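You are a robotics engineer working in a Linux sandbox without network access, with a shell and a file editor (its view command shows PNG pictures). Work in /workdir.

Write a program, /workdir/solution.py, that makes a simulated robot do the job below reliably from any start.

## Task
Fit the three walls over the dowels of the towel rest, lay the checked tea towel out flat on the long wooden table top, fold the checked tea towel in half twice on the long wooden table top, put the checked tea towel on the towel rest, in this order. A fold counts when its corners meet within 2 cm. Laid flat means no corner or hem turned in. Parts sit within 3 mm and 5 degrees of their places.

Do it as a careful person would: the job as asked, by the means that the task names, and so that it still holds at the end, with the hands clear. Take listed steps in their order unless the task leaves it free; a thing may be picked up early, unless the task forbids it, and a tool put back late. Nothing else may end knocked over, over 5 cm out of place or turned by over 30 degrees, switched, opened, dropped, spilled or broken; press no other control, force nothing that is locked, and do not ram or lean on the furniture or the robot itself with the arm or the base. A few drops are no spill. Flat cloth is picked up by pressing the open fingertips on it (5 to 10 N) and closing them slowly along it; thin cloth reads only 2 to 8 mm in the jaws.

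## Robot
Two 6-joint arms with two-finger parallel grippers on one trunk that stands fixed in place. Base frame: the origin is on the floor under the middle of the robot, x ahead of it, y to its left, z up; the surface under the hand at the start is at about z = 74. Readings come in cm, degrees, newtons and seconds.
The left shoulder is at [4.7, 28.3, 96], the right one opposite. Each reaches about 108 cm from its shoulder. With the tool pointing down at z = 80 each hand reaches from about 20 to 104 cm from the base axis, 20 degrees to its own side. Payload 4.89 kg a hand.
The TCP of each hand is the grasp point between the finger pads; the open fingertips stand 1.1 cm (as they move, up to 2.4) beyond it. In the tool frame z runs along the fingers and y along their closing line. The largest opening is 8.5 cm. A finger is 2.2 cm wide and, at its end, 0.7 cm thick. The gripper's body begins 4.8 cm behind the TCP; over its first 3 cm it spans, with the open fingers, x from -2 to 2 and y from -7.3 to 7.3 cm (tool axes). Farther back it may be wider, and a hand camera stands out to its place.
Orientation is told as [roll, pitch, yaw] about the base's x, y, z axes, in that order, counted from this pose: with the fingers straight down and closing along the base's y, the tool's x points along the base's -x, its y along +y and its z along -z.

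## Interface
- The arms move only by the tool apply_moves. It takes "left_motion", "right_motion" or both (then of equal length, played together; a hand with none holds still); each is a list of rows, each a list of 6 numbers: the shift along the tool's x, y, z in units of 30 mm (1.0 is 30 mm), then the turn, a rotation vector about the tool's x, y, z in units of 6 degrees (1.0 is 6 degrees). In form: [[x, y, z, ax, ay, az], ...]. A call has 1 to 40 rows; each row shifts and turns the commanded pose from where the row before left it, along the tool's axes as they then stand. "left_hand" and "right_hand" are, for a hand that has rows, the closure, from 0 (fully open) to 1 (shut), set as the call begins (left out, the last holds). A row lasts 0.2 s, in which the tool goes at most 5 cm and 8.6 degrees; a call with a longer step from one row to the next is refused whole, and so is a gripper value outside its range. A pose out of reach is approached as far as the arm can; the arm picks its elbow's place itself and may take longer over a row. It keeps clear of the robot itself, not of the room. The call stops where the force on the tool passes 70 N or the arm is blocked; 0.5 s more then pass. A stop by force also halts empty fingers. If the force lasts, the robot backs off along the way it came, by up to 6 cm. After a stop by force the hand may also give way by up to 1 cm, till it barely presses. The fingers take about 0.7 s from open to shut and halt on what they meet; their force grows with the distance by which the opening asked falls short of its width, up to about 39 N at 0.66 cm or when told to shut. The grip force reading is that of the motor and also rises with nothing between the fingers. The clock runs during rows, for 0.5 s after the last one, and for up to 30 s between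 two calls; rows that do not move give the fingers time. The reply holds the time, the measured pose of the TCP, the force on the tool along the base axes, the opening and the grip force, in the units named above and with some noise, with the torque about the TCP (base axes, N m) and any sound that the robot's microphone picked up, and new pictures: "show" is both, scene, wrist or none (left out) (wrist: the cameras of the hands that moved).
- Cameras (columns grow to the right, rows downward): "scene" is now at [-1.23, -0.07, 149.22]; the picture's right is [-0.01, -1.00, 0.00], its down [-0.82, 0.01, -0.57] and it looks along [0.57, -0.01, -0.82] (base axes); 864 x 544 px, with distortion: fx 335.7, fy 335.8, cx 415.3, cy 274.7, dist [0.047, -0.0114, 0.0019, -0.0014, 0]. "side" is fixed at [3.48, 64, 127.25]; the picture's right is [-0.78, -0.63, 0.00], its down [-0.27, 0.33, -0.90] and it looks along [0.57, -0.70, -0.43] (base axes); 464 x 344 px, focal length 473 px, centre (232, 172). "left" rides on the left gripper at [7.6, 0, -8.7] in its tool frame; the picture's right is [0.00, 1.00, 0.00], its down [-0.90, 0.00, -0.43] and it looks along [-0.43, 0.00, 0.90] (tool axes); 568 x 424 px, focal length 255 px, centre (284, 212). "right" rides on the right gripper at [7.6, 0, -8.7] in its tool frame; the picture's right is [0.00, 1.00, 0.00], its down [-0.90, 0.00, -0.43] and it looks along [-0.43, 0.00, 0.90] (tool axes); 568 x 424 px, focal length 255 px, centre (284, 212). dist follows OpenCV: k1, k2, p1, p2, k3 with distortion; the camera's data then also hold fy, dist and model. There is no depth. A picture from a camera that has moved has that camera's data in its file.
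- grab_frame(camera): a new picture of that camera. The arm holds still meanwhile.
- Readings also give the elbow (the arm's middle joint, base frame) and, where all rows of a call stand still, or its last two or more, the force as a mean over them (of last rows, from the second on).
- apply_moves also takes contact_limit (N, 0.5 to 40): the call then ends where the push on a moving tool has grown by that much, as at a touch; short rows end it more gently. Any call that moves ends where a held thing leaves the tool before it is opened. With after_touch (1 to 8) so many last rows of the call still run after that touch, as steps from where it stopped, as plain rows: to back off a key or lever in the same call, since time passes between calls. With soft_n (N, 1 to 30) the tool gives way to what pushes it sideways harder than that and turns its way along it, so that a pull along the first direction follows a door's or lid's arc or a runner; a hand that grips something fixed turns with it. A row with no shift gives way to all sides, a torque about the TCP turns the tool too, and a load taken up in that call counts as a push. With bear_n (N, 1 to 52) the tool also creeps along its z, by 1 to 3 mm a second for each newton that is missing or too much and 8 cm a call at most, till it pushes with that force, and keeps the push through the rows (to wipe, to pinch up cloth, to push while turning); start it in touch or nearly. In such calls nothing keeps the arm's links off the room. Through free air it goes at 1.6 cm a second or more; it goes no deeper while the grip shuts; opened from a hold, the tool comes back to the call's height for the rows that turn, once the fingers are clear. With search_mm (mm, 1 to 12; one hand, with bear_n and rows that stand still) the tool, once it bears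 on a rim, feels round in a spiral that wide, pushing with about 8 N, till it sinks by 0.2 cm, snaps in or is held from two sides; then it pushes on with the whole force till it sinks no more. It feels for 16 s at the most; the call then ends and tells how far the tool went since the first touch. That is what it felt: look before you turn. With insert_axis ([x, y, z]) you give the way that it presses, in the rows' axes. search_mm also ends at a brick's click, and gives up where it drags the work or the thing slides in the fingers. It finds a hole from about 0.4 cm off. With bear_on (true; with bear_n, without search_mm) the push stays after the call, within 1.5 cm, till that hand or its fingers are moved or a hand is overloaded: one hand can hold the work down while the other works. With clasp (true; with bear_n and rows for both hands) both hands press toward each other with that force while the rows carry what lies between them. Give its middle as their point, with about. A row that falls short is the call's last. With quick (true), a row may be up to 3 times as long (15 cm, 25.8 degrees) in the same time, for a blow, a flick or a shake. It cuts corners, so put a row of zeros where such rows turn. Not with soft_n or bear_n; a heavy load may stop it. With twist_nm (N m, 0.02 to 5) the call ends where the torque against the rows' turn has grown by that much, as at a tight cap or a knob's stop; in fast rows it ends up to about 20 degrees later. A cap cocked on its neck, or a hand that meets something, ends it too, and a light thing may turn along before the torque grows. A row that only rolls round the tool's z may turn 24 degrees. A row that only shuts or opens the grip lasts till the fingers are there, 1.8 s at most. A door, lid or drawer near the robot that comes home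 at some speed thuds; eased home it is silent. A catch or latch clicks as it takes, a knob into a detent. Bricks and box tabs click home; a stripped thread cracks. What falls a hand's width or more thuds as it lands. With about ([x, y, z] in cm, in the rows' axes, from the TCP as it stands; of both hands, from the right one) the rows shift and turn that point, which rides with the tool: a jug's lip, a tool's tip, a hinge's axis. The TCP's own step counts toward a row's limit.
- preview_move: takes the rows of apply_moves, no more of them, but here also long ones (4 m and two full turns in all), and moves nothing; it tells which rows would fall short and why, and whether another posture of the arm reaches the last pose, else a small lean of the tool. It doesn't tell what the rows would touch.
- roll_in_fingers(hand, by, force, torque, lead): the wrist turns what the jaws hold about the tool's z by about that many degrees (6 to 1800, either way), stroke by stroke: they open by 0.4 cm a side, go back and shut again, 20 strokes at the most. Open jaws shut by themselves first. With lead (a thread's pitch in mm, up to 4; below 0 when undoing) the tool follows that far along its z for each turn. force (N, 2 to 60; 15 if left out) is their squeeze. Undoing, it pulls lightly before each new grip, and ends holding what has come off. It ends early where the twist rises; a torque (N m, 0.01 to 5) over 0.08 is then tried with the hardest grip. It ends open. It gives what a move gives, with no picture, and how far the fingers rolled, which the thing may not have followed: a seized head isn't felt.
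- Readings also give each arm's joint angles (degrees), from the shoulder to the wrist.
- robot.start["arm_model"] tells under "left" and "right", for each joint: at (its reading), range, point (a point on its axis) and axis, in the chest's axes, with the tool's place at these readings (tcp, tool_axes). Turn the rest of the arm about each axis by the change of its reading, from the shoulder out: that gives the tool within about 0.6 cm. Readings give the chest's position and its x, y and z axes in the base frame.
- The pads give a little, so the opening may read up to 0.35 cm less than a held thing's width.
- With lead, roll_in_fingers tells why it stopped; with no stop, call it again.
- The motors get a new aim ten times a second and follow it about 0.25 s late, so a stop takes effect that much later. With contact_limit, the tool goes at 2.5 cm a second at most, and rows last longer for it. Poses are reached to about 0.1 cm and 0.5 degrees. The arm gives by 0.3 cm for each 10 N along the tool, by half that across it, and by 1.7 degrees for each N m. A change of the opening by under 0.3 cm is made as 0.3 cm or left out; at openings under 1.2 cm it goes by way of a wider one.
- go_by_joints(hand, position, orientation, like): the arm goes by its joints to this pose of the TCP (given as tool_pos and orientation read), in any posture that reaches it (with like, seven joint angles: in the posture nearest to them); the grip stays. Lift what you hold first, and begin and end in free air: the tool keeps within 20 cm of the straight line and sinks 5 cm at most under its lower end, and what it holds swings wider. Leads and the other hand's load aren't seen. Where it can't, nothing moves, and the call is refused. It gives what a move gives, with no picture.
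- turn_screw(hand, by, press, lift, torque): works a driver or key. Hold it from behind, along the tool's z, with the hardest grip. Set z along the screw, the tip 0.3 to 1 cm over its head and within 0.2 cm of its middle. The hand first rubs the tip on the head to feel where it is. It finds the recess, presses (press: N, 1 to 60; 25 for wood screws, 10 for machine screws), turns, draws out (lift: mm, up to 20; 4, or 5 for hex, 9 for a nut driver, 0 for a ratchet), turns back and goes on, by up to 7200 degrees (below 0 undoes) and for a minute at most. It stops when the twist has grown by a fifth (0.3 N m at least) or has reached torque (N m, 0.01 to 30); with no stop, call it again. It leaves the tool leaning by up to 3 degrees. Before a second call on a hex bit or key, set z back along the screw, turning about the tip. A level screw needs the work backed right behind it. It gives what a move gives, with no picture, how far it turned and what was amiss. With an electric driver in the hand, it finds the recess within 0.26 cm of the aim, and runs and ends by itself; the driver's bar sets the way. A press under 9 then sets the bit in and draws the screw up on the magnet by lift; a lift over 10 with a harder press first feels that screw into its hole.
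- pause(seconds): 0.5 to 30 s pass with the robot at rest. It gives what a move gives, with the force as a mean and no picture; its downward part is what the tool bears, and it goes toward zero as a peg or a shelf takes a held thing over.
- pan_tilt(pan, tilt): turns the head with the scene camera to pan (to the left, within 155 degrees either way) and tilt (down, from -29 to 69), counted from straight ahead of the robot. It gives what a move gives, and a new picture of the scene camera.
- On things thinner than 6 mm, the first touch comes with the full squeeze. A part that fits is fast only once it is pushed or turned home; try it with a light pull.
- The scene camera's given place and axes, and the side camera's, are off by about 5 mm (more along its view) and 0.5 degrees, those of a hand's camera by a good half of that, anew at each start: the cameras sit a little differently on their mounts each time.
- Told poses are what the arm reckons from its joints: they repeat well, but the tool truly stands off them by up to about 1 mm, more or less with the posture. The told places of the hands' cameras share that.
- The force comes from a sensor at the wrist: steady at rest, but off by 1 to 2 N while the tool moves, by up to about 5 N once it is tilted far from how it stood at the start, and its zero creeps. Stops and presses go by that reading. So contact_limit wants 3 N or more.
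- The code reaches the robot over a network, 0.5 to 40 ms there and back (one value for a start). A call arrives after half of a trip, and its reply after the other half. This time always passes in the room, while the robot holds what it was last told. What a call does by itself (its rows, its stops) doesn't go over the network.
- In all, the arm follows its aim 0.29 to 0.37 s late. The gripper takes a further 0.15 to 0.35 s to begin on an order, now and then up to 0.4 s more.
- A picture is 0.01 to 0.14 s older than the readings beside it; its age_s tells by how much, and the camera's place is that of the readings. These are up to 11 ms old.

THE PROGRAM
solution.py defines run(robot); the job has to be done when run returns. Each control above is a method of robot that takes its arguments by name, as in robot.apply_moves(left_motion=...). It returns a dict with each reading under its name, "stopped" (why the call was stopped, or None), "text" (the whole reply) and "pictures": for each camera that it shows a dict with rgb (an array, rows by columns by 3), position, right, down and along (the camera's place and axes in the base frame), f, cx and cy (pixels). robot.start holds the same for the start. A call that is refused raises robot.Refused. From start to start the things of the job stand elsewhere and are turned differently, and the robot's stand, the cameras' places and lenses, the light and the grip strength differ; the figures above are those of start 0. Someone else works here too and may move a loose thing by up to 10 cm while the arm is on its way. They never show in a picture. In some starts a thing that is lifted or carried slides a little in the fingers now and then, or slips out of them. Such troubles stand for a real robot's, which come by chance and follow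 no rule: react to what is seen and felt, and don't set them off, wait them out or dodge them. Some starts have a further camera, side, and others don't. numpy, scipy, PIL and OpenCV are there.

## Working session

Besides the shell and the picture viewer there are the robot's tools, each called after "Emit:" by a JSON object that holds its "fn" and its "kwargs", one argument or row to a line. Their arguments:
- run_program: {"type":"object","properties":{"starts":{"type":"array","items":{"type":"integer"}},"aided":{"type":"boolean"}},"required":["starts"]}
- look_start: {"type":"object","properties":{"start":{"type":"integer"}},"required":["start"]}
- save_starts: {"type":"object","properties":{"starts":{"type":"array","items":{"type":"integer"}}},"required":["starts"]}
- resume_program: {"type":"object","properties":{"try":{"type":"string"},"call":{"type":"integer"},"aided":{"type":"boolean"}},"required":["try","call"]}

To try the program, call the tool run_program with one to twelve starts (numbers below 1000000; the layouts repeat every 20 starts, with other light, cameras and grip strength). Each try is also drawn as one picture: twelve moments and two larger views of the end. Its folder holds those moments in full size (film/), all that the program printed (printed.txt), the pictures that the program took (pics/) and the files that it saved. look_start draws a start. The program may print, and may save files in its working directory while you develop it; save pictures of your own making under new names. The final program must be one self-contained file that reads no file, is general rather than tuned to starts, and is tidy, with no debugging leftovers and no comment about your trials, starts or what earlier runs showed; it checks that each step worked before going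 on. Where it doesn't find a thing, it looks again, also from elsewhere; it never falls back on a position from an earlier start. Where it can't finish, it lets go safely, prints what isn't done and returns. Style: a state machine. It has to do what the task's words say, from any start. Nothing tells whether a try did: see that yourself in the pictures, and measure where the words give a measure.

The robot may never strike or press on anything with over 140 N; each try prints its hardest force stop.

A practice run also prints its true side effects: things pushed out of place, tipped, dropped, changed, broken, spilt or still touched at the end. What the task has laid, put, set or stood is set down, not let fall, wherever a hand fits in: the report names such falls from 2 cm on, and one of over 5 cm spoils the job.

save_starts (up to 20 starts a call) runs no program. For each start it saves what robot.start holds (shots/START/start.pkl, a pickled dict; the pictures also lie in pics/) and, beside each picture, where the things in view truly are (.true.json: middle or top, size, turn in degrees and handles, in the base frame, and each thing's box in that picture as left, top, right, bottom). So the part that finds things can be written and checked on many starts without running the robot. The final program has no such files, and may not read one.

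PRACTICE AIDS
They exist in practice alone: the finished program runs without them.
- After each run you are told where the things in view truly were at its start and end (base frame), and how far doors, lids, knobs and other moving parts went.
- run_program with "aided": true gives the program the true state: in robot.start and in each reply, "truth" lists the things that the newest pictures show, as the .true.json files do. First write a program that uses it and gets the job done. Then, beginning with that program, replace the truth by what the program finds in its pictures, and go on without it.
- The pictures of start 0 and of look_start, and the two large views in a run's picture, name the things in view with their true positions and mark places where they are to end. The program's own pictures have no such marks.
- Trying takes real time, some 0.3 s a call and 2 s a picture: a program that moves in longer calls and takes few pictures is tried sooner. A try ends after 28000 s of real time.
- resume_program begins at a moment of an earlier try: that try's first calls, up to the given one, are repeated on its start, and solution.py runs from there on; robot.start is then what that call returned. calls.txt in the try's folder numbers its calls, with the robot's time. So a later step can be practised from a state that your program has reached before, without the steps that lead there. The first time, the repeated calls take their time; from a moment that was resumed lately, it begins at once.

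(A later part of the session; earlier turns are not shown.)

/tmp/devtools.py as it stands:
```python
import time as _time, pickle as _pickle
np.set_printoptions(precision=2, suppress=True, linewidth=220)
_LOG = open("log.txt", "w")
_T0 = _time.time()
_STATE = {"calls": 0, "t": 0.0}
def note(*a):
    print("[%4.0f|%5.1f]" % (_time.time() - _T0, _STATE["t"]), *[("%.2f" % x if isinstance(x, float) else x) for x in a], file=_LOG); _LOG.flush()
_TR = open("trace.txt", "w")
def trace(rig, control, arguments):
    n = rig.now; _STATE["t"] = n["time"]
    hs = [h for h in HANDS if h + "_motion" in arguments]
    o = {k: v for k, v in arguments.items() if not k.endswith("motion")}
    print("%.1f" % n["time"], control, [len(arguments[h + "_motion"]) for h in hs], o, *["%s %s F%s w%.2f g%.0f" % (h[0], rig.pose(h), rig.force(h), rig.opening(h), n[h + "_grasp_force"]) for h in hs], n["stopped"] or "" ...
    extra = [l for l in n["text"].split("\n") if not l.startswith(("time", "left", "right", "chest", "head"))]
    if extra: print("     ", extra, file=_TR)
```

```bash
cd /workdir; cat dev/core.py; cat dev/build.py
```

```text
"""Fit the walls of the towel rest, lay the tea towel out, fold it twice and put it on the rest.

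Lengths are in cm and angles in degrees, in the base frame. A hand's pose is
[x, y, z, yaw, lean_x, lean_y]: the tool points down, is turned by yaw about the vertical and is
then leant by the horizontal rotation vector (lean_x, lean_y).
"""
import itertools

import cv2
import numpy as np
from scipy import ndimage
from scipy.optimize import least_squares
from scipy.spatial.transform import Rotation

TABLE = 74.0
TRAVEL_LEVEL = TABLE + 20.0
HANDS = ("left", "right")
TOOL_DOWN = np.diag([-1.0, 1.0, -1.0])
CAMERA_IN_TOOL = np.array([7.6, 0.0, -8.7])
FULL_OPENING = 8.5
FINGERTIP = 2.4
ABOVE_FINGERS = 243


class Setback(Exception):
    """A step did not go as planned; the state machine looks again and decides anew."""


# ---------------------------------------------------------------- geometry

def heading(angle):
    return np.array([np.cos(np.radians(angle)), np.sin(np.radians(angle))])


def bearing(vector):
    return float(np.degrees(np.arctan2(vector[1], vector[0])))


def unit(vector):
    return np.asarray(vector, float) / max(np.linalg.norm(vector), 1e-9)


def across(vector):
    return np.array([-vector[1], vector[0]], float)


def wrap(angle, period=360.0, near=0.0):
    return (angle - near + period / 2) % period - period / 2 + near


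def placed(frame, local):
    """Points given in a frame (x, y, turn) on the table, in the base frame."""
    axis = heading(frame[2])
    return np.asarray(frame[:2]) + np.asarray(local, float) @ np.array([axis, across(axis)])


def pose_at(xy, z, yaw=0.0, lean=(0.0, 0.0)):
    return np.array([xy[0], xy[1], z, yaw, lean[0], lean[1]], float)


def raised(pose, by):
    return pose + np.array([0, 0, by, 0, 0, 0])


def tool_axes(pose):
    turn = Rotation.from_rotvec([pose[4], pose[5], 0], degrees=True) * Rotation.from_euler("z", pose[3], degrees=True)
    return turn.as_matrix() @ TOOL_DOWN


def lean_toward(direction, angle):
    """The lean that makes the fingers point that many degrees toward a level direction."""
    return -across(unit(direction)) * angle


# ---------------------------------------------------------------- pictures

class View:
    """A picture with its camera; fix is a correction (turn in degrees, shift) in the camera's axes."""

    def __init__(self, picture, fix=np.zeros(6), rows=None):
        self.picture = picture
        self.rgb = np.ascontiguousarray(picture["rgb"][:rows])
        told = np.array([picture["right"], picture["down"], picture["along"]], float).T
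        self.axes = told @ Rotation.from_rotvec(fix[:3], degrees=True).as_matrix()
        self.eye = np.asarray(picture["position"], float) + told @ fix[3:]
        self.focal = np.array([picture["f"], picture.get("fy", picture["f"])], float)
        self.middle = np.array([picture["cx"], picture["cy"]], float) - 0.5
        self.dist = np.array(picture.get("dist", np.zeros(5)), float)

    def project(self, points):
        seen = (np.asarray(points, float) - self.eye) @ self.axes
        x, y = np.moveaxis(seen[..., :2] / np.maximum(seen[..., 2:], 1e-3), -1, 0)
        if self.dist.any():
            k1, k2, p1, p2, k3 = self.dist
            r2 = np.minimum(x * x + y * y, 3.0)
            gain = 1 + r2 * (k1 + r2 * (k2 + r2 * k3))
            x, y = (x * gain + 2 * p1 * x * y + p2 * (r2 + 2 * x * x),
                    y * gain + 2 * p2 * x * y + p1 * (r2 + 2 * y * y))
        return np.stack([x, y], -1) * self.focal + self.middle

    def rays(self, pixels):
        flat = (np.asarray(pixels, float).reshape(-1, 1, 2) - self.middle) / self.focal
        flat = cv2.undistortPoints(flat, np.eye(3), self.dist)[:, 0]
        return np.c_[flat, np.ones(len(flat))] @ self.axes.T

    def on_level(self, pixels, z):
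        rays = self.rays(pixels)
        return (self.eye + rays * ((z - self.eye[2]) / rays[:, 2:]))[:, :2]


class Plan:
    """What a view shows on the level z, drawn from above: columns run along x, rows along y."""

    def __init__(self, view, middle, size, step, z):
        self.view, self.step, self.z = view, step, z
        count = np.round(np.broadcast_to(size, 2) / step).astype(int)
        self.origin = np.asarray(middle[:2], float) - (count - 1) * step / 2
        x, y = np.meshgrid(*(self.origin[i] + step * np.arange(count[i]) for i in range(2)))
        self.pixels = view.project(np.dstack([x, y, np.full_like(x, z)])).astype(np.float32)
        self.rgb = self.draw(view.rgb.astype(np.float32))
        self.seen = self.draw(np.ones(view.rgb.shape[:2], np.float32)) > 0.99

    def draw(self, image):
        return cv2.remap(image, self.pixels[..., 0], self.pixels[..., 1], cv2.INTER_LINEAR)

    def place(self, cells):
        return self.origin + self.step * np.asarray(cells, float)

    def cell(self, points):
        return (np.asarray(points, float) - self.origin) / self.step

    def sample(self, image, points):
        cells = self.cell(points)
        return ndimage.map_coordinates(image.astype(np.float32), [cells[..., 1], cells[..., 0]], order=1)

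    def disc(self, diameter):
        width = int(diameter / self.step) // 2 * 2 + 1
        return cv2.getStructuringElement(cv2.MORPH_ELLIPSE, (width, width))

    def opened(self, mask, diameter):
        return cv2.morphologyEx(mask.astype(np.uint8), cv2.MORPH_OPEN, self.disc(diameter)) > 0

    def closed(self, mask, diameter):
        return cv2.morphologyEx(mask.astype(np.uint8), cv2.MORPH_CLOSE, self.disc(diameter)) > 0


def tints(rgb, blur=1.0):
    """Redness, yellowness and brightness; the first two do not change in a shadow."""
    logs = np.log(cv2.GaussianBlur(rgb.astype(np.float32), (0, 0), blur) + 4.0)
    return logs[..., 0] - logs[..., 1], logs[..., 1] - logs[..., 2], logs.mean(-1)


def table_tints(plan):
    """The tints of the bare table top, as the commonest warm and pale colour in a plan."""
    red, yellow, bright = tints(plan.rgb)
    warm = plan.seen & (yellow > 0.13) & (red < 0.3) & (bright > 4.3)
    if warm.sum() < 50:
        return 0.17, 0.3, 5.0
    return tuple(float(np.median(t[warm])) for t in (red, yellow, bright))


# ---------------------------------------------------------------- the robot

class Rig:
    """The two arms and the cameras, moved by poses in the base frame."""

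    def __init__(self, robot):
        self.robot = robot
        self.now = robot.start
        self.yaw = {hand: 0.0 for hand in HANDS}
        self.fix = {camera: np.zeros(6) for camera in HANDS + ("scene",)}
        chest = np.array(robot.start["chest position"], float)
        self.base = {hand: chest + robot.start["arm_model"][hand]["point"][0] for hand in HANDS}

    def pose(self, hand):
        turn = Rotation.from_euler("xyz", self.now[hand + "_orientation"], degrees=True)
        up = turn.apply([0, 0, 1.0])
        lean = across(unit(up[:2])) * np.degrees(np.arccos(np.clip(up[2], -1, 1)))
        level = Rotation.from_rotvec([-lean[0], -lean[1], 0], degrees=True) * turn
        yaw = wrap(bearing(level.apply([1.0, 0, 0])), near=self.yaw[hand])
        return pose_at(self.now[hand + "_tool_pos"], self.now[hand + "_tool_pos"][2], yaw, lean)

    def opening(self, hand):
        return self.now[hand + "_grip_width"]

    def force(self, hand):
        return np.array(self.now[hand + "_ft_force"], float)

    def azimuth(self, hand, point):
        """The direction of the arm's plane when its wrist is over a point."""
        offset = np.asarray(point[:2]) - self.base[hand][:2]
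        side = 1 if hand == "left" else -1
        return bearing(offset) + side * np.degrees(np.arcsin(min(13.4 / np.linalg.norm(offset), 1.0)))

    def slack(self, hand, pose):
        """How far a pose lies inside the arm's reach; below zero it is out of reach."""
        fingers = tool_axes(pose)[:, 2]
        wrist = pose[:3] - 24.2 * fingers
        azimuth = self.azimuth(hand, wrist)
        outward = np.append(heading(azimuth), 0)
        last_link = unit(np.cross(fingers, np.append(across(outward), 0)))
        span = wrist - 10.0 * last_link - self.base[hand]
        stretch = np.hypot(span @ outward, span[2])
        return 80.5 - stretch

    def tip(self, hand):
        """The hand's pose, told for the point where its shut fingertips meet."""
        pose = self.pose(hand)
        return pose + np.append(FINGERTIP * tool_axes(pose)[:, 2], np.zeros(3))

    def behind_tip(self, hand, tip):
        """The hand's pose for a pose of its fingertips, leant outward as far as its reach demands."""
        azimuth = self.azimuth(hand, tip)
        for angle in range(0, 60, 2):
            pose = pose_at(tip, tip[2], np.clip(tip[3], azimuth - 155, azimuth + 155),
                           tip[4:] + lean_toward(heading(azimuth), angle))
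            pose[:3] -= FINGERTIP * tool_axes(pose)[:, 2]
            if self.slack(hand, pose) >= 0:
                break
        return pose

    def call(self, control, **arguments):
        try:
            self.now = getattr(self.robot, control)(**arguments)
        except self.robot.Refused as refusal:
            raise Setback(f"a move was refused: {refusal}") from refusal
        for hand in HANDS:
            self.yaw[hand] = self.pose(hand)[3]
        trace(self, control, arguments)  # DEV
        return self.now

    def play(self, paths, **options):
        """Runs each hand through its poses, one a row, from where it stands."""
        length = len(next(iter(paths.values())))
        rows = {}
        for hand, path in paths.items():
            poses = [self.pose(hand)] + list(path)
            axes = [tool_axes(pose) for pose in poses]
            rows[hand] = [np.r_[axes[i].T @ (poses[i + 1] - poses[i])[:3] / 3.0,
                                Rotation.from_matrix(axes[i].T @ axes[i + 1]).as_rotvec(degrees=True) / 6.0].tolist()
                          for i in range(length)]
        for first in range(0, length, 40):
            for hand in paths:
                self.yaw[hand] = paths[hand][min(first + 40, length) - 1][3]
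            self.call("apply_moves", **{hand + "_motion": rows[hand][first:first + 40] for hand in paths}, **options)
            if self.now["stopped"]:
                break
        return self.now["stopped"]

    def move(self, routes, speed=22.0, **options):
        """Moves the hands together through their waypoints, in straight lines (speed in cm/s)."""
        routes = {hand: np.vstack([self.pose(hand), np.atleast_2d(route)]) for hand, route in routes.items()}
        paths = {hand: [] for hand in routes}
        for leg, pace in enumerate(np.broadcast_to(speed, len(next(iter(routes.values()))) - 1)):
            steps = {hand: route[leg + 1] - route[leg] for hand, route in routes.items()}
            count = int(np.ceil(max(max(np.linalg.norm(step[:3]) / (0.2 * pace), np.linalg.norm(step[3:]) / 8.0, 1)
                                    for step in steps.values())))
            for hand, step in steps.items():
                paths[hand] += [routes[hand][leg] + step * (i + 1) / count for i in range(count)]
        return self.play(paths, **options)

    def go(self, routes, speed=22.0, **options):
        """A move through free air, which has to arrive."""
        self.move(routes, speed, **options)
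        self.check_arrival(routes)

    def glide(self, routes, speed=18.0, **options):
        """Moves the fingertips together through their waypoints, starting and ending gently."""
        routes = {hand: np.vstack([self.tip(hand), np.atleast_2d(route)]) for hand, route in routes.items()}
        legs = np.array([np.diff(route, axis=0) for route in routes.values()])
        times = np.r_[0, np.cumsum(np.maximum(np.linalg.norm(legs[..., :3], axis=-1) / speed,
                                              np.linalg.norm(legs[..., 3:], axis=-1) / 36.0).max(0) + 1e-3)]
        count, excess = int(times[-1] / 0.2) + 3, np.inf
        while excess > 1 and count < 400:
            pace = np.minimum(np.minimum(np.arange(count), np.arange(count)[::-1]) + 1, 3)
            moments = times[-1] * np.cumsum(pace) / pace.sum()
            paths = {hand: [self.behind_tip(hand, tip) for tip in
                            np.transpose([np.interp(moments, times, column) for column in route.T])]
                     for hand, route in routes.items()}
            steps = np.array([np.diff([self.pose(hand)] + path, axis=0) for hand, path in paths.items()])
            excess = max(np.linalg.norm(steps[..., :3], axis=-1).max() / 4.8,
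                         np.linalg.norm(steps[..., 3:], axis=-1).max() / 8.3)
            count = int(count * excess) + 1
        self.play(paths, **options)
        self.check_arrival(paths)

    def travel(self, tips, **options):
        """Rises, crosses and sinks to these poses of the fingertips."""
        routes = {}
        for hand, tip in tips.items():
            here = self.tip(hand)
            level = max(tip[2], min(here[2], TRAVEL_LEVEL))
            routes[hand] = [raised(here, max(min(level, TRAVEL_LEVEL) - here[2], 0)), raised(tip, level - tip[2]), tip]
        self.glide(routes, 22.0, **options)

    def check_arrival(self, routes):
        for hand, route in routes.items():
            miss = self.pose(hand) - np.atleast_2d(route)[-1]
            if self.now["stopped"] or np.linalg.norm(miss[:3]) > 1.5 or np.linalg.norm(miss[3:]) > 5:
                note("   short", hand, self.pose(hand), np.atleast_2d(route)[-1], self.now["text"][-300:])  # DEV
                raise Setback(f"the {hand} hand did not get where it was sent")

    def settle(self, hand, pose):
        """Takes up what a move has left of the way."""
        for _ in range(4):
            miss = self.pose(hand) - pose
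            if np.linalg.norm(miss[:3]) < 0.03 and np.abs(miss[3:]).max() < 0.12:
                break
            self.move({hand: pose}, speed=5.0)

    def hold(self, hands, rows=1, **options):
        return self.play({hand: [self.pose(hand)] * rows for hand in hands}, **options)

    def look(self, camera, rows=None):
        return View(self.robot.grab_frame(camera=camera)["pictures"][camera], self.fix[camera], rows)


def jaws(hands, opening):
    """The arguments of a move that set these hands to an opening."""
    return {hand + "_hand": float(np.clip(1 - opening / FULL_OPENING, 0, 1)) for hand in hands}
import sys,re
parts=['core','wallvis','walls','clothvis','cloth']
main=sys.argv[1]
src=''.join(open(f'/workdir/dev/{p}.py').read() for p in parts)
if main=='final':
    src+=open('/workdir/dev/job.py').read()
    src=''.join(l for l in src.splitlines(True) if not l.rstrip().endswith('# DEV'))
else:
    src+=open('/workdir/dev/job.py').read() if main.startswith('j') else ''
    src+='\n\n'+open('/workdir/dev/devtools.py').read()+open(f'/workdir/dev/{main}.py').read()+'\n'+'\n'.join(sys.argv[2:])+'\n'
compile(src,'solution.py','exec')
open('/workdir/solution.py','w').write(src)
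```

```bash
cd /workdir; cat dev/clothvis.py; cat dev/cloth.py
```

```text
# ---------------------------------------------------------------- seeing the towel

TOWEL = np.array([45.0, 30.0])
QUADRANTS = np.array([[-1, -1], [1, -1], [1, 1], [-1, 1]])


def find_table_edge(view, rest):
    """How far ahead the table's near edge lies, between the robot and the rest."""
    plan = Plan(view, ((rest[0] - 14 + 13) / 2, 5), (rest[0] - 14 - 13, 70), 0.25, TABLE)
    _, yellow, bright = tints(plan.rgb)
    profile = np.median(bright + yellow, axis=0)
    return float(plan.place([np.argmax(profile[6:] - profile[:-6]) + 3, 0])[0])


class Outline:
    """The towel as a view shows it on a level: the largest patch of red squares and the lines between them."""

    def __init__(self, view, middle, size, z=TABLE + 0.3):
        self.plan = plan = Plan(view, middle, size, 0.2, z)
        table = table_tints(Plan(view, view.on_level([view.middle], z)[0], 100, 1.0, z))
        red, yellow, bright = tints(plan.rgb, 0.7)
        self.red = plan.opened(plan.seen & (bright > 2.8) & (red - yellow - table[0] + table[1] > 0.48), 0.6)
        labels, count = ndimage.label(cv2.dilate(self.red.astype(np.uint8), plan.disc(2.2)))
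        patch = labels == 1 + np.argmax(ndimage.sum(self.red, labels, range(1, max(count, 1) + 1)))
        self.mask = ndimage.binary_fill_holes(plan.closed(self.red & patch, 2.2))
        self.points = plan.place(np.argwhere(self.mask)[:, ::-1])
        self.area = len(self.points) * plan.step ** 2
        self.whole = not (patch & ~ndimage.binary_erosion(plan.seen)).any()

    def tip(self, outward, among=None):
        """The point that lies farthest in a direction, and the direction from it into the cloth."""
        points = self.points if among is None else self.points[among]
        if not len(points):
            raise Setback("the towel is not where it was seen")
        reach = points @ unit(outward)
        point = points[reach > reach.max() - 0.15].mean(0)
        around = self.points[np.linalg.norm(self.points - point, axis=1) < 4.5]
        return point, bearing(around.mean(0) - point)

    def around(self, point, radius):
        return np.linalg.norm(self.points - point, axis=1) < radius

    def sheet(self):
        return Sheet(self)

    def grid_turn(self, point, radius, direction):
        """The direction of the white lines around a point, against a direction: from -45 to 45."""
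        shade = cv2.GaussianBlur(self.red.astype(np.float32), (0, 0), 1.5)
        slope = cv2.Sobel(shade, cv2.CV_32F, 1, 0) + 1j * cv2.Sobel(shade, cv2.CV_32F, 0, 1)
        slope = slope[self.mask][self.around(point, radius)]
        return wrap(np.degrees(np.angle(np.sum(slope ** 4))) / 4 - direction, 90)


class Sheet:
    """The rectangle round an outline. Its own x runs about along the base's, whichever side is longer."""

    def __init__(self, outline):
        self.outline = outline
        turn = wrap(cv2.minAreaRect(outline.points.astype(np.float32))[2], 90)
        local = placed([0, 0, -turn], outline.points)
        low, high = np.percentile(local, [0.5, 99.5], axis=0)
        self.size = (high - low) / 0.99 + outline.plan.step
        self.frame = np.append(placed([0, 0, turn], (low + high) / 2), turn)
        self.tips = [outline.tip(placed([0, 0, turn], quadrant)) for quadrant in QUADRANTS]
        self.corners = np.array([point for point, _ in self.tips])
        depth = ndimage.distance_transform_edt(~outline.mask) * outline.plan.step
        ends = QUADRANTS * self.size / 2
        self.dent = max(outline.plan.sample(depth, placed(self.frame, np.linspace(a, b, 40))).max()
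                        for a, b in zip(ends, np.roll(ends, 1, axis=0)))

    def measures(self, size, under, over, dent):
        """Whether the outline fills a rectangle of this size."""
        return bool((self.size > size - under).all() and (self.size < size + over).all() and self.dent < dent)

    def on_side(self, outward, along=0.0):
        """The point of the outline on one side (a unit vector in the sheet's frame), this far from its middle."""
        local = placed([0, 0, -self.frame[2]], self.outline.points - self.frame[:2])
        strip = np.abs(local @ across(outward) - along) < 1.5
        return placed(self.frame, np.max(local[strip] @ outward) * np.asarray(outward) + along * across(outward))

    def on_middle_line(self, outward):
        """The point where the white line nearest to the middle of a side runs into that side."""
        end = self.on_side(outward)
        inward = -placed([0, 0, self.frame[2]], outward)
        offsets = np.arange(-2.4, 2.41, 0.1)
        grid = end + np.linspace(0.6, 4.5, 14)[:, None, None] * inward + offsets[:, None] * across(inward)
        redness = ndimage.uniform_filter1d(self.outline.plan.sample(self.outline.red, grid).mean(0), 9)
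        return end + offsets[np.argmin(redness)] * across(inward)


# ---------------------------------------------------------------- handling the towel

PRESS = 7.0
EMPTY = 0.12
DRAG = 6.0
HANG_LEVEL = TABLE + 56.0
TENT = 42.0
PARKING = {"left": pose_at((42, 50), TABLE + 32), "right": pose_at((42, -32), TABLE + 32)}
SIDE = {"left": 1, "right": -1}


class Folder:
    """Lays the towel out beside the rest, folds it and puts it on the rest."""

    def __init__(self, rig, rest, edge):
        self.rig, self.rest, self.edge = rig, rest, edge
        near = np.clip(edge + 9, 35, 54)
        self.middle = np.array([near + TOWEL[1] / 2, rest[1] + 19.5 + TOWEL[0] / 2])
        self.last_seen = None
        self.twist = {}

    # ---- looking

    def level_at(self, point):
        return PLATE_TOP if self.rim_distance(point) < 0 else TABLE

    def rim_distance(self, point):
        """How far a point lies outside the rest's plate; inside it is below zero."""
        return np.max(np.abs(placed([0, 0, -self.rest[2]], point[:2] - self.rest[:2])) - PLATE_SIZE / 2)

    def search(self):
        """Where the towel is, as the head sees it or else a hand."""
        rig = self.rig
        rig.travel(PARKING, **jaws(HANDS, FULL_OPENING))
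        lookouts = [("left", y) for y in (40, 10)] + [("right", y) for y in (-20, -50)]
        for camera, y in [("scene", 0)] + lookouts:
            if camera in HANDS:
                rig.travel(dict(PARKING, **{camera: pose_at((self.edge + 20, y), TABLE + 42)}))
            outline = Outline(rig.look(camera), (self.edge + 26, 5), (70, 130))
            if outline.area > 100:
                return outline.points.mean(0)
        raise Setback("the towel was not found")

    def survey(self):
        """The whole towel as a hand sees it from above."""
        rig = self.rig
        for height in (41, 41, 47, 47):
            over = self.search() if self.last_seen is None else self.last_seen
            hand, other = HANDS if over[1] > self.rest[1] + 12 else HANDS[::-1]
            rig.travel({other: PARKING[other]}, **jaws([other], FULL_OPENING))
            eye = pose_at((max(over[0], 36), over[1]), TABLE + height)
            eye[:2] -= 0.9 * (height + 11) * across(np.radians(rig.behind_tip(hand, eye)[4:])) * 0.5
            rig.travel({hand: eye}, **jaws([hand], FULL_OPENING))
            outline = Outline(rig.look(hand, ABOVE_FINGERS), over, 90, self.level_at(over) + 0.3)
            self.last_seen = (outline.points.min(0) + outline.points.max(0)) / 2 if outline.area > 100 else None
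            sketch("survey", outline, rig)  # DEV
            if self.last_seen is not None and outline.whole:
                return outline
        self.last_seen = None
        raise Setback("the towel was not seen whole")

    # ---- gripping

    def pinch(self, tips, opening, steps=1, clearance=0.9):
        """Presses the open fingertips down at these poses and shuts them; returns the hands that got nothing."""
        rig, hands = self.rig, list(tips)
        rig.glide({hand: raised(tip, clearance) for hand, tip in tips.items()}, 14.0, **jaws(hands, opening))
        for _ in range(4):
            hovering = [hand for hand in hands if rig.force(hand)[2] < 0.6 * PRESS]
            if hovering:
                rig.hold(hovering, 4, bear_n=PRESS)
        for width in np.linspace(opening, 0, steps + 1)[1:]:
            rig.hold(hands, bear_n=PRESS, **jaws(hands, width))
        rig.move({hand: raised(rig.pose(hand), 2) for hand in hands}, 8.0, **jaws(hands, 0))
        note("   pinched", opening, [(h, rig.opening(h), rig.now[h + "_grasp_force"]) for h in hands])  # DEV
        return [hand for hand in hands if rig.opening(hand) < EMPTY]

    def take_corners(self, corners, inset, opening):
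        """Takes corners (hand -> point, direction into the cloth, direction that it will have) along their middles.

        Returns for each hand the yaw at which the cloth leaves it in that later direction.
        """
        rig = self.rig
        turns, aims = {}, {}
        for hand, (point, inward, later) in corners.items():
            inward = wrap(inward, near=later)
            turns[hand] = wrap((inward + later) / 2, 180, rig.azimuth(hand, point) - 30 * SIDE[hand]) - (inward + later) / 2
            aims[hand] = (point, inward)
        for attempt in range(3):
            rig.travel({hand: pose_at(point + inset * heading(inward), TABLE + 12, inward + turns[hand])
                        for hand, (point, inward) in aims.items()}, **jaws(aims, FULL_OPENING))
            tips = {}
            for hand, (point, inward) in aims.items():
                close = Outline(rig.look(hand, ABOVE_FINGERS), point, 20, self.level_at(point) + 0.3)
                seen, direction = close.tip(-heading(inward), close.around(point, 5.0))
                sketch("close", close, rig, [(seen, direction)])  # DEV
                if np.linalg.norm(seen - point) > 4.0:
                    raise Setback("the towel is not where it was seen")
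                direction = wrap(direction, near=inward)
                aims[hand] = (seen, direction)
                tips[hand] = pose_at(seen + (inset + 0.4 * attempt) * heading(direction), self.level_at(seen),
                                     direction + turns[hand])
            aims = {hand: aims[hand] for hand in self.pinch(tips, opening + 0.7 * attempt, clearance=1.3)}
            if not aims:
                return {hand: later + turns[hand] for hand, (_, _, later) in corners.items()}
        raise Setback("a corner would not come into the fingers")

    def check_hold(self, hands=HANDS):
        if any(self.rig.opening(hand) < EMPTY for hand in hands):
            raise Setback("the towel slipped out of the fingers")

    def let_go(self, hands, opening, away=(0, 0)):
        rig = self.rig
        rig.hold(hands, **jaws(hands, opening))
        shift = np.r_[away, 0, 0, 0, 0]
        rig.glide({hand: [raised(rig.tip(hand) + shift, by) for by in (2.5, 14)] for hand in hands}, 14.0)

    # ---- two hands on one edge

    def span(self):
        return np.linalg.norm((self.rig.tip("left") - self.rig.tip("right"))[:3])

    def line(self):
        """The direction from the right hand to the left."""
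        return bearing(self.rig.tip("left") - self.rig.tip("right"))

    def carry(self, waypoints, line, yaws, span, speed, lean=(0.0, 0.0)):
        """Takes the middle between the hands through waypoints (x, y, z); the lean comes in over the last two."""
        shares = np.clip(np.arange(len(waypoints)) - len(waypoints) + 3, 0, 2) / 2
        self.rig.glide({hand: [pose_at(np.asarray(point[:2]) + SIDE[hand] * span / 2 * heading(line), point[2],
                                       yaws[hand], share * np.asarray(lean))
                               for point, share in zip(waypoints, shares)] for hand in HANDS}, speed)
        self.check_hold()

    def stretch(self):
        """Draws the hands apart until the cloth between them is taut; returns how far apart they then are."""
        rig = self.rig
        pull = np.r_[heading(self.line()) * (57 - self.span()) / 2, 0, 0, 0, 0]
        rig.move({hand: rig.pose(hand) + SIDE[hand] * pull for hand in HANDS}, 2.4, contact_limit=3)
        note("   stretched", self.span(), rig.force("left"), rig.force("right"))  # DEV
        self.check_hold()
        return self.span()

    def hang_point(self, end, direction, drop, level=TABLE, drag=DRAG):
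        """Where the hands begin so that cloth which hangs by drop ends laid out behind the point end."""
        return np.append(end - (drop + drag) * direction, level + drop + 3)

    def lay(self, end, direction, drop, line, yaws, span, level=TABLE, drag=DRAG, low=0.4, lean=0.0):
        """Lets the hanging cloth touch down, drags it straight and lays it out behind the hands."""
        way = ((drop + drag, drop + 1), (drop - 4, drop - 4), (3, 3), (0, low))
        self.rig.hold(HANDS, 3)
        report("   hanging", self.rig)  # DEV
        self.carry([np.append(end - back * direction, level + height) for back, height in way], line, yaws, span,
                   9.0, lean_toward(-direction, lean))

    # ---- laying the towel flat

    def draw_out(self, outline):
        """Lifts the heap by its sharpest tip and drags it, which leaves a corner trailing."""
        rig = self.rig
        tips = [outline.tip(heading(angle)) for angle in range(0, 360, 20)]

        def awkwardness(tip):
            point, inward = tip
            grip = point + 2.5 * heading(inward)
            return (outline.around(point, 4.0).mean() * outline.area
                    + 10 * max(6.0 - abs(self.rim_distance(grip)), 0) + 10 * max(self.edge + 5 - grip[0], 0)
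                    + 10 * max(35 - grip[0], 0) + 3 * max(-rig.slack("left", pose_at(grip, TABLE + 12)), 0))

        point, inward = min(tips, key=awkwardness)
        rig.travel({"right": PARKING["right"]})
        yaw = self.take_corners({"left": (point, inward, inward)}, 2.5, 5.0)["left"]
        x, y = self.drag_lane(), self.middle[1]
        rig.glide({"left": [raised(rig.tip("left"), 18), pose_at((x, y + 18), HANG_LEVEL, yaw)]}, 20.0)
        self.check_hold(["left"])
        rig.glide({"left": [pose_at((x, y + shift), TABLE + height, yaw)
                            for shift, height in ((18, 51), (-13, 26), (-19, 3))]}, 14.0)
        self.let_go(["left"], 5.5)
        self.last_seen = np.array([x, y - 5])

    def drag_lane(self):
        return max(self.edge + 19, 45)

    def lay_diagonal(self, outline):
        """Hangs the towel by its trailing corner, takes the opposite one and lays it down doubled over."""
        rig = self.rig
        x, y = self.drag_lane(), self.middle[1]
        yaws = self.take_corners({"left": (*outline.tip([0, 1]), -90)}, 2.0, 4.6)
        rig.glide({"left": [pose_at(rig.tip("left")[:2] - [0, 8], TABLE + 22, yaws["left"]),
                            pose_at((x, y - 21), HANG_LEVEL, yaws["left"])]}, 20.0)
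        self.check_hold(["left"])
        rig.glide({"left": [pose_at((x, y + shift), TABLE + height, yaws["left"])
                            for shift, height in ((-21, 52), (18, 24))]}, 14.0)
        self.check_hold(["left"])
        rig.travel({"right": pose_at((x, y - 12), TABLE + 26, 90)}, **jaws(["right"], FULL_OPENING))
        tail = Outline(rig.look("right", ABOVE_FINGERS), (x, y - 10), 50)
        sketch("tail", tail, rig, [tail.tip([0, -1])])  # DEV
        yaws.update(self.take_corners({"right": (*tail.tip([0, -1]), 90)}, 2.0, 4.6))
        end, back = self.middle - [TOWEL[1] / 2, 3], np.array([-1.0, 0])
        self.carry([self.hang_point(end, back, 24)], 90, yaws, min(self.span(), 38), 16.0)
        span = self.stretch()
        self.lay(end, back, 24, 90, yaws, span - 2)
        self.let_go(HANDS, 5.5)
        self.last_seen = end + [12, 0]
        return span

    def open_out(self, outline):
        """Takes the upper flap of the doubled towel by its long edge and lays the towel out from it."""
        right, left = outline.tip([0, -1]), outline.tip([0, 1])
        along = unit(left[0] - right[0])
        outward, centre = -across(along), (left[0] + right[0]) / 2
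        side = np.sign(outline.grid_turn(centre + 9 * outward, 6.0, bearing(along)))
        flap = outline.tip(outward + 0.2 * side * -along, (outline.points - centre) @ along * -side > -2)
        note("   flap", outline.grid_turn(centre + 9 * outward, 6.0, bearing(along)), flap, (flap[0] - centre) @ outward)  # DEV
        if (flap[0] - centre) @ outward < 14:
            raise Setback("the towel shows no free flap")
        self.lay_from({"left": left, "right": flap} if side > 0 else {"left": flap, "right": right}, 1, 2.0, 4.6)

    def lay_from(self, corners, way, inset, opening):
        """Takes two corners of a long edge, and lays the towel out away from the robot (way 1) or toward it (-1)."""
        direction = np.array([way, 0.0])
        yaws = self.take_corners({hand: (*corners[hand], -SIDE[hand] * (90 + 45 * way)) for hand in HANDS},
                                 inset, opening)
        drop = TOWEL[1] - 1.5
        end = self.middle + (TOWEL[1] / 2 - 1) * direction
        end[0] = min(end[0], self.edge + 42)
        span = min(self.span() - 2, 36)
        start = (self.rig.tip("left") + self.rig.tip("right"))[:3] / 2
        hang = self.hang_point(end, direction, drop)
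        self.carry([np.append((2 * start + hang)[:2] / 3, TABLE + 20), hang], 90, yaws, span, 16.0)
        span = self.stretch()
        self.lay(end, direction, drop, 90, yaws, span - 0.8)
        self.let_go(HANDS, 5.5)
        self.last_seen = end - 14 * direction
        self.trailing = -way

    def lay_again(self, sheet, side):
        """Lays the towel out anew from its near (side -1) or far (1) edge."""
        right, left = (sheet.tips[0], sheet.tips[3]) if side < 0 else (sheet.tips[1], sheet.tips[2])
        self.lay_from({"left": left, "right": right}, side, 1.5, 4.2)

    # ---- folding

    def fold_across(self, sheet):
        """Pinches up the middles of both long edges, so that the halves hang together, and lays them down."""
        rig = self.rig
        near, far = sheet.on_middle_line([-1, 0]), sheet.on_middle_line([1, 0])
        line = bearing(far - near)
        tips = {"right": pose_at(near + 0.9 * heading(line), TABLE, line),
                "left": pose_at(far - 0.9 * heading(line), TABLE, line)}
        rig.travel({hand: raised(tip, 10) for hand, tip in tips.items()}, **jaws(HANDS, 4.4))
        if self.pinch(tips, 4.4, steps=2):
            raise Setback("the middle of the towel did not come into the fingers")
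        yaws, span, drop = {hand: 0.0 for hand in HANDS}, self.span(), TOWEL[0] / 2 - 2.5
        end, direction = self.middle - [0, TOWEL[0] / 2 - 3], np.array([0, -1.0])
        self.carry([np.append((near + far) / 2, TABLE + 0.6 * drop), self.hang_point(end, direction, drop, drag=9)],
                   0, yaws, span, 9.0)
        self.lay(end, direction, drop, 0, yaws, span, drag=9, low=0.6)
        self.let_go(HANDS, 3.0, 1.5 * direction)
        self.last_seen = end + [0, 9]

    def fold_along(self, sheet):
        """Raises the crease's middle so that both layers stand as a tent, grips its other end and folds over it."""
        rig = self.rig
        crease, hem = sheet.on_side([0, -1]), sheet.on_side([0, 1])
        inward, line = unit(crease - hem), bearing(hem - crease)
        yaws = {"right": line, "left": line - 180}
        pivot = np.append(hem + 0.5 * inward, TABLE + 1.2)
        length = np.linalg.norm(crease - hem) - 0.5

        def on_ridge(hand, along, below, slope):
            up, out = np.append(inward, 0), np.array([0, 0, 1.0])
            cos, sin = heading(slope)
            point = pivot + along * (cos * up + sin * out) + below * (sin * up - cos * out)
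            return pose_at(point, point[2], yaws[hand], lean_toward(inward, slope))

        grip = pose_at(crease - 0.7 * inward, TABLE, line)
        rig.travel({"right": raised(grip, 10), "left": on_ridge("left", 1.0, -9, TENT)}, **jaws(["right"], 4.4))
        if self.pinch({"right": grip}, 4.4, steps=2):
            raise Setback("the crease did not come into the fingers")
        rig.glide({"right": [on_ridge("right", length, 2.3, slope) for slope in np.linspace(10, TENT, 5)]}, 10.0)
        self.check_hold(["right"])
        rig.glide({"left": [on_ridge("left", 3.0, below, TENT) for below in (-4, 2.3)]}, 8.0, **jaws(["left"], 5.0))
        report("   tent", rig, "left")  # DEV
        for width in (2.5, 0):
            rig.hold(["left"], **jaws(["left"], width))
        note("   squeezed", rig.opening("left"), rig.now["left_grasp_force"])  # DEV
        self.check_hold()
        rise = lambda slope: length * (heading(TENT)[1] - heading(slope)[1])
        rig.glide({hand: [raised(on_ridge(hand, along, 2.3, slope), rise(slope)) for slope in np.linspace(TENT, 0, 6)[1:]]
                   for hand, along in (("right", length), ("left", 3.0))}, 10.0)
        yaws, span, drop = {"right": 90.0, "left": -90.0}, self.span(), TOWEL[1] / 2 - 2.3
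        direction = np.array([-1.0, 0])
        end = np.array([self.middle[0] - 12, max((crease + hem)[1] / 2, self.middle[1] - 10)])
        self.carry([self.hang_point(end, direction, drop)], 90, yaws, span, 9.0)
        self.lay(end, direction, drop, 90, yaws, span, low=1.2, lean=25)
        self.let_go(HANDS, 3.0, 1.5 * direction)
        self.last_seen = end + [6, 0]

    def put_on_rest(self, sheet):
        """Takes the folded towel by its last crease and lays it between the rest's walls."""
        rig = self.rig
        turn, reach = sheet.frame[2], sheet.size[1] / 2 - 2.5
        tips = {hand: pose_at(sheet.on_side([-1, 0], -SIDE[hand] * reach) + 1.0 * heading(turn), TABLE + 0.5,
                              turn - 90 * SIDE[hand]) for hand in HANDS}
        rig.travel({hand: raised(tip, 10) for hand, tip in tips.items()}, **jaws(HANDS, 4.6))
        if self.pinch(tips, 4.6, steps=2):
            raise Setback("the folded towel did not come into the fingers")
        span, drop = self.span(), TOWEL[1] / 2 - 2.0
        start = (rig.tip("left") + rig.tip("right"))[:2] / 2
        self.carry([np.append(start + along * heading(turn), TABLE + height) for along, height in ((4, 10), (11, 15), (12, 21))],
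                   turn + 90, {hand: tip[3] for hand, tip in tips.items()}, span, 9.0)
        turn = wrap(self.rest[2] + 90, 180)
        yaws, direction = {hand: turn - 90 * SIDE[hand] for hand in HANDS}, -heading(turn)
        centre = placed(self.rest, [0, -0.9])
        end = centre + (TOWEL[1] / 4 - 2) * direction
        hang = self.hang_point(end, direction, drop, PLATE_TOP, 8)
        self.carry([np.append(hang[:2], TABLE + 21), hang], turn + 90, yaws, span, 12.0)
        self.lay(end, direction, drop, turn + 90, yaws, span, PLATE_TOP, 8, low=1.0, lean=15)
        self.let_go(HANDS, 3.0, 1.0 * direction)
        self.last_seen = centre
```

```bash
cd /workdir; cat dev/devtools.py dev/k1.py dev/off.py dev/w1.py dev/last.py dev/mont.py
```

```text
import time as _time, pickle as _pickle
np.set_printoptions(precision=2, suppress=True, linewidth=220)
_LOG = open("log.txt", "w")
_T0 = _time.time()
_STATE = {"calls": 0, "t": 0.0}
def note(*a):
    print("[%4.0f|%5.1f]" % (_time.time() - _T0, _STATE["t"]), *[("%.2f" % x if isinstance(x, float) else x) for x in a], file=_LOG); _LOG.flush()
_TR = open("trace.txt", "w")
def trace(rig, control, arguments):
    n = rig.now; _STATE["t"] = n["time"]
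    hs = [h for h in HANDS if h + "_motion" in arguments]
    o = {k: v for k, v in arguments.items() if not k.endswith("motion")}
    print("%.1f" % n["time"], control, [len(arguments[h + "_motion"]) for h in hs], o, *["%s %s F%s w%.2f g%.0f" % (h[0], rig.pose(h), rig.force(h), rig.opening(h), n[h + "_grasp_force"]) for h in hs], n["stopped"] or "", n.get("sound", ""), file=_TR); _TR.flush()
    extra = [l for l in n["text"].split("\n") if not l.startswith(("time", "left", "right", "chest", "head"))]
    if extra: print("     ", extra, file=_TR)
def truth_of(rig, name="checked tea towel", camera="scene", key=None):
    r = rig.robot.grab_frame(camera=camera)
    t = [t for t in r.get("truth", []) if t["name"] == name and (key is None or key in t)]
    return t[0] if t else None
def corners_of(rig, tag, camera="scene"):
    t = truth_of(rig, camera=camera)
    if t is None and camera == "scene":
        t = truth_of(rig, camera="left")
    if t is None:
        note(tag, "no truth"); return None
    note(tag, t["own_corners"], t["lies_open"], t.get("top_z"))
    return np.array(t["own_corners"])

def patch_start(robot):
    if "left_tool_pos" not in robot.start:
        robot.start.update({k: v for k, v in robot.pause(seconds=0.5).items() if k not in robot.start})
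    if "arm_model" not in robot.start:
        robot.start["arm_model"] = {"left": {"point": [[6, 42, 0]]}, "right": {"point": [[6, -42, 0]]}}

_N = {"n": 0}
def report(tag, rig, camera="scene"):
    """truth of the towel, from a fresh picture"""
    if "truth" not in rig.robot.start: return None
    t = truth_of(rig, camera=camera)
    if t is None: note(tag, "no truth"); return None
    return tell(tag, t)
def tell(tag, t):
    K = np.array(t["own_corners"])
    note(tag, t["own_corners"], t["lies_open"], t.get("top_z"), "gaps", [round(float(np.linalg.norm(K[i] - K[j])), 1) for i, j in ((0, 1), (3, 2), (0, 3), (1, 2), (0, 2), (1, 3))])
    return K
_look = Rig.look
def _look2(self, camera, rows=None):
    r = self.robot.grab_frame(camera=camera)
    self.truth = r.get("truth", [])
    return View(r["pictures"][camera], self.fix[camera], rows)
Rig.look = _look2
def sketch(tag, outline, rig, tips=()):
    plan = outline.plan
    im = np.clip(plan.rgb, 0, 255).astype(np.uint8)[..., ::-1].copy()
    k = 3 if tag == "close" else 1
    im = cv2.resize(im, None, fx=k, fy=k, interpolation=cv2.INTER_LINEAR)
    P = lambda p: tuple(int(round(v)) for v in (plan.cell(p[:2]) + 0.5) * k - 0.5)
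    c, _ = cv2.findContours(cv2.resize(outline.mask.astype(np.uint8), None, fx=k, fy=k, interpolation=0), 0, 1)
    cv2.drawContours(im, c, -1, (0, 200, 0), 1)
    t = [t for t in getattr(rig, "truth", []) if t["name"] == "checked tea towel"]
    if t:
        for p in t[0]["own_corners"]: cv2.circle(im, P(np.array(p)), 3, (255, 0, 0), -1)
        if tag == "survey": tell("   seen", t[0])
    for p, d in tips: cv2.arrowedLine(im, P(p), P(p + 4 * heading(d)), (0, 255, 255), 1)
    if tag == "survey": im = im[65:-65, 65:-65]
    im = np.ascontiguousarray(np.rot90(im[::-1]))
    _N["n"] += 1
    cv2.putText(im, "%d %s %.0f" % (_N["n"], tag, _STATE["t"]), (3, 16), 0, 0.55, (0, 0, 0), 3); cv2.putText(im, "%d %s %.0f" % (_N["n"], tag, _STATE["t"]), (3, 16), 0, 0.55, (255, 255, 255), 1)
    cv2.imwrite("sk_%03d_%s.png" % (_N["n"], tag), im)
def run(robot):
    patch_start(robot)
    rig = Rig(robot)
    t = [t for t in robot.start["truth"] if t["name"] == "towel rest" and "centre" in t][0]
    rest = np.array([*t["centre"][:2], t["yaw"]])
    edge = find_table_edge(View(robot.start["pictures"]["scene"]), rest)
    f = Folder(rig, rest, edge); note("edge", edge, f.middle)
    state, lays = "heap", 0
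    while rig.now["time"] < LIMIT:
        try:
            o = f.survey(); s = o.sheet()
            note(state, "area", o.area, "size", s.size, "dent", s.dent, s.frame)
            if state == "heap": f.draw_out(o); state = "drawn"
            elif state == "drawn": state = "doubled" if f.lay_diagonal(o) > 45 else "heap"
            elif state == "doubled": f.open_out(o); state, lays = "laid", 0
            elif state == "laid":
                a, b = (s.corners[[0, 3]] if f.trailing < 0 else s.corners[[1, 2]])
                if s.measures(TOWEL[::-1], 1.5, 1.5, 1.3): f.fold_across(s); state = "half"
                elif np.linalg.norm(a - b) > 39 and lays < 4: f.lay_again(s, f.trailing); lays += 1
                else: state = "heap"
            elif state == "half":
                if not s.measures(np.array([30, 22.5]), 2.0, 1.5, 2.0): break
                f.fold_along(s); state = "quarter"
            elif state == "quarter":
                if not s.measures(np.array([15, 22.5]), 2.5, 2.0, 2.0): break
                f.put_on_rest(s); state = "put"
            else: break
        except Setback as e:
            note("SETBACK", state, e)
            try:
                held = [h for h in HANDS if 0.12 < rig.opening(h) < 2]
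                if held: rig.glide({h: pose_at(rig.tip(h), TABLE + 3, rig.tip(h)[3]) for h in held})
                f.let_go(HANDS, 5.5)
            except Setback as e: note("again", e); break
            state = "heap"; f.last_seen = None
LIMIT = 420
import pickle, sys
exec(open('/workdir/dev/core.py').read())
np.set_printoptions(precision=2, suppress=True, linewidth=220)
def note(*a): pass
def trace(*a): pass
class Fake:
    def __init__(s, n): s.start = pickle.load(open(f'/workdir/shots/{n}/start.pkl','rb'))
def run(robot):
    rig = Rig(robot)
    rig.go({"left": pose_at((40, 45), 110), "right": pose_at((42, -55), 110)})
    j = Joiner(rig)
    try:
        j.find_rest(); note("rest", j.frame)
        j.calibrate_camera()
        for seat in range(3):
            j.fit_wall(seat)
            j.inspect()
    except Setback as e:
        note("SETBACK", e); print(e)
import sys,glob,cv2,os
sys.path.insert(0,'/workdir/dev')
from mont import mont
d=sys.argv[1] if len(sys.argv)>1 else sorted(glob.glob('runs/*'))[-1]
print(d); print(open(d+'/log.txt').read()[:5000])
f=[x for x in sorted(glob.glob(d+'/pics/*.png')) if '000_' not in x]
n=int(sys.argv[2]) if len(sys.argv)>2 else 8
ims=[cv2.imread(x)[110:380,140:500] if 'scene' in x else x for x in f[-n:]]
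mont('v/a.png',4,440,ims)
import sys,cv2,numpy as np
# usage: mont.py out cols width files...
def mont(out, cols, w, files, label=True):
    ims=[]
    for f in files:
        im=cv2.imread(f) if isinstance(f,str) else f
        if im is None: im=np.zeros((424,568,3),np.uint8)
        im=cv2.resize(im,(w,int(im.shape[0]*w/im.shape[1])),interpolation=cv2.INTER_AREA if w<im.shape[1] else cv2.INTER_CUBIC)
        if label and isinstance(f,str):
            p=f.split('/'); t=(p[1].replace('start','s')+' ' if len(p)>2 else '')+p[-1][:-4]
            cv2.putText(im,t,(3,12),0,0.42,(0,0,0),3); cv2.putText(im,t,(3,12),0,0.42,(0,255,255),1)
        ims.append(im)
    rows=[]
    for i in range(0,len(ims),cols):
        r=ims[i:i+cols]; h=max(x.shape[0] for x in r)
        r=[np.pad(x,((0,h-x.shape[0]),(0,0),(0,0))) for x in r]+[np.zeros((h,w,3),np.uint8)]*(cols-len(r))
        rows.append(np.hstack(r))
    cv2.imwrite(out,np.vstack(rows))
if __name__=='__main__':
    mont(sys.argv[1],int(sys.argv[2]),int(sys.argv[3]),sys.argv[4:])
```

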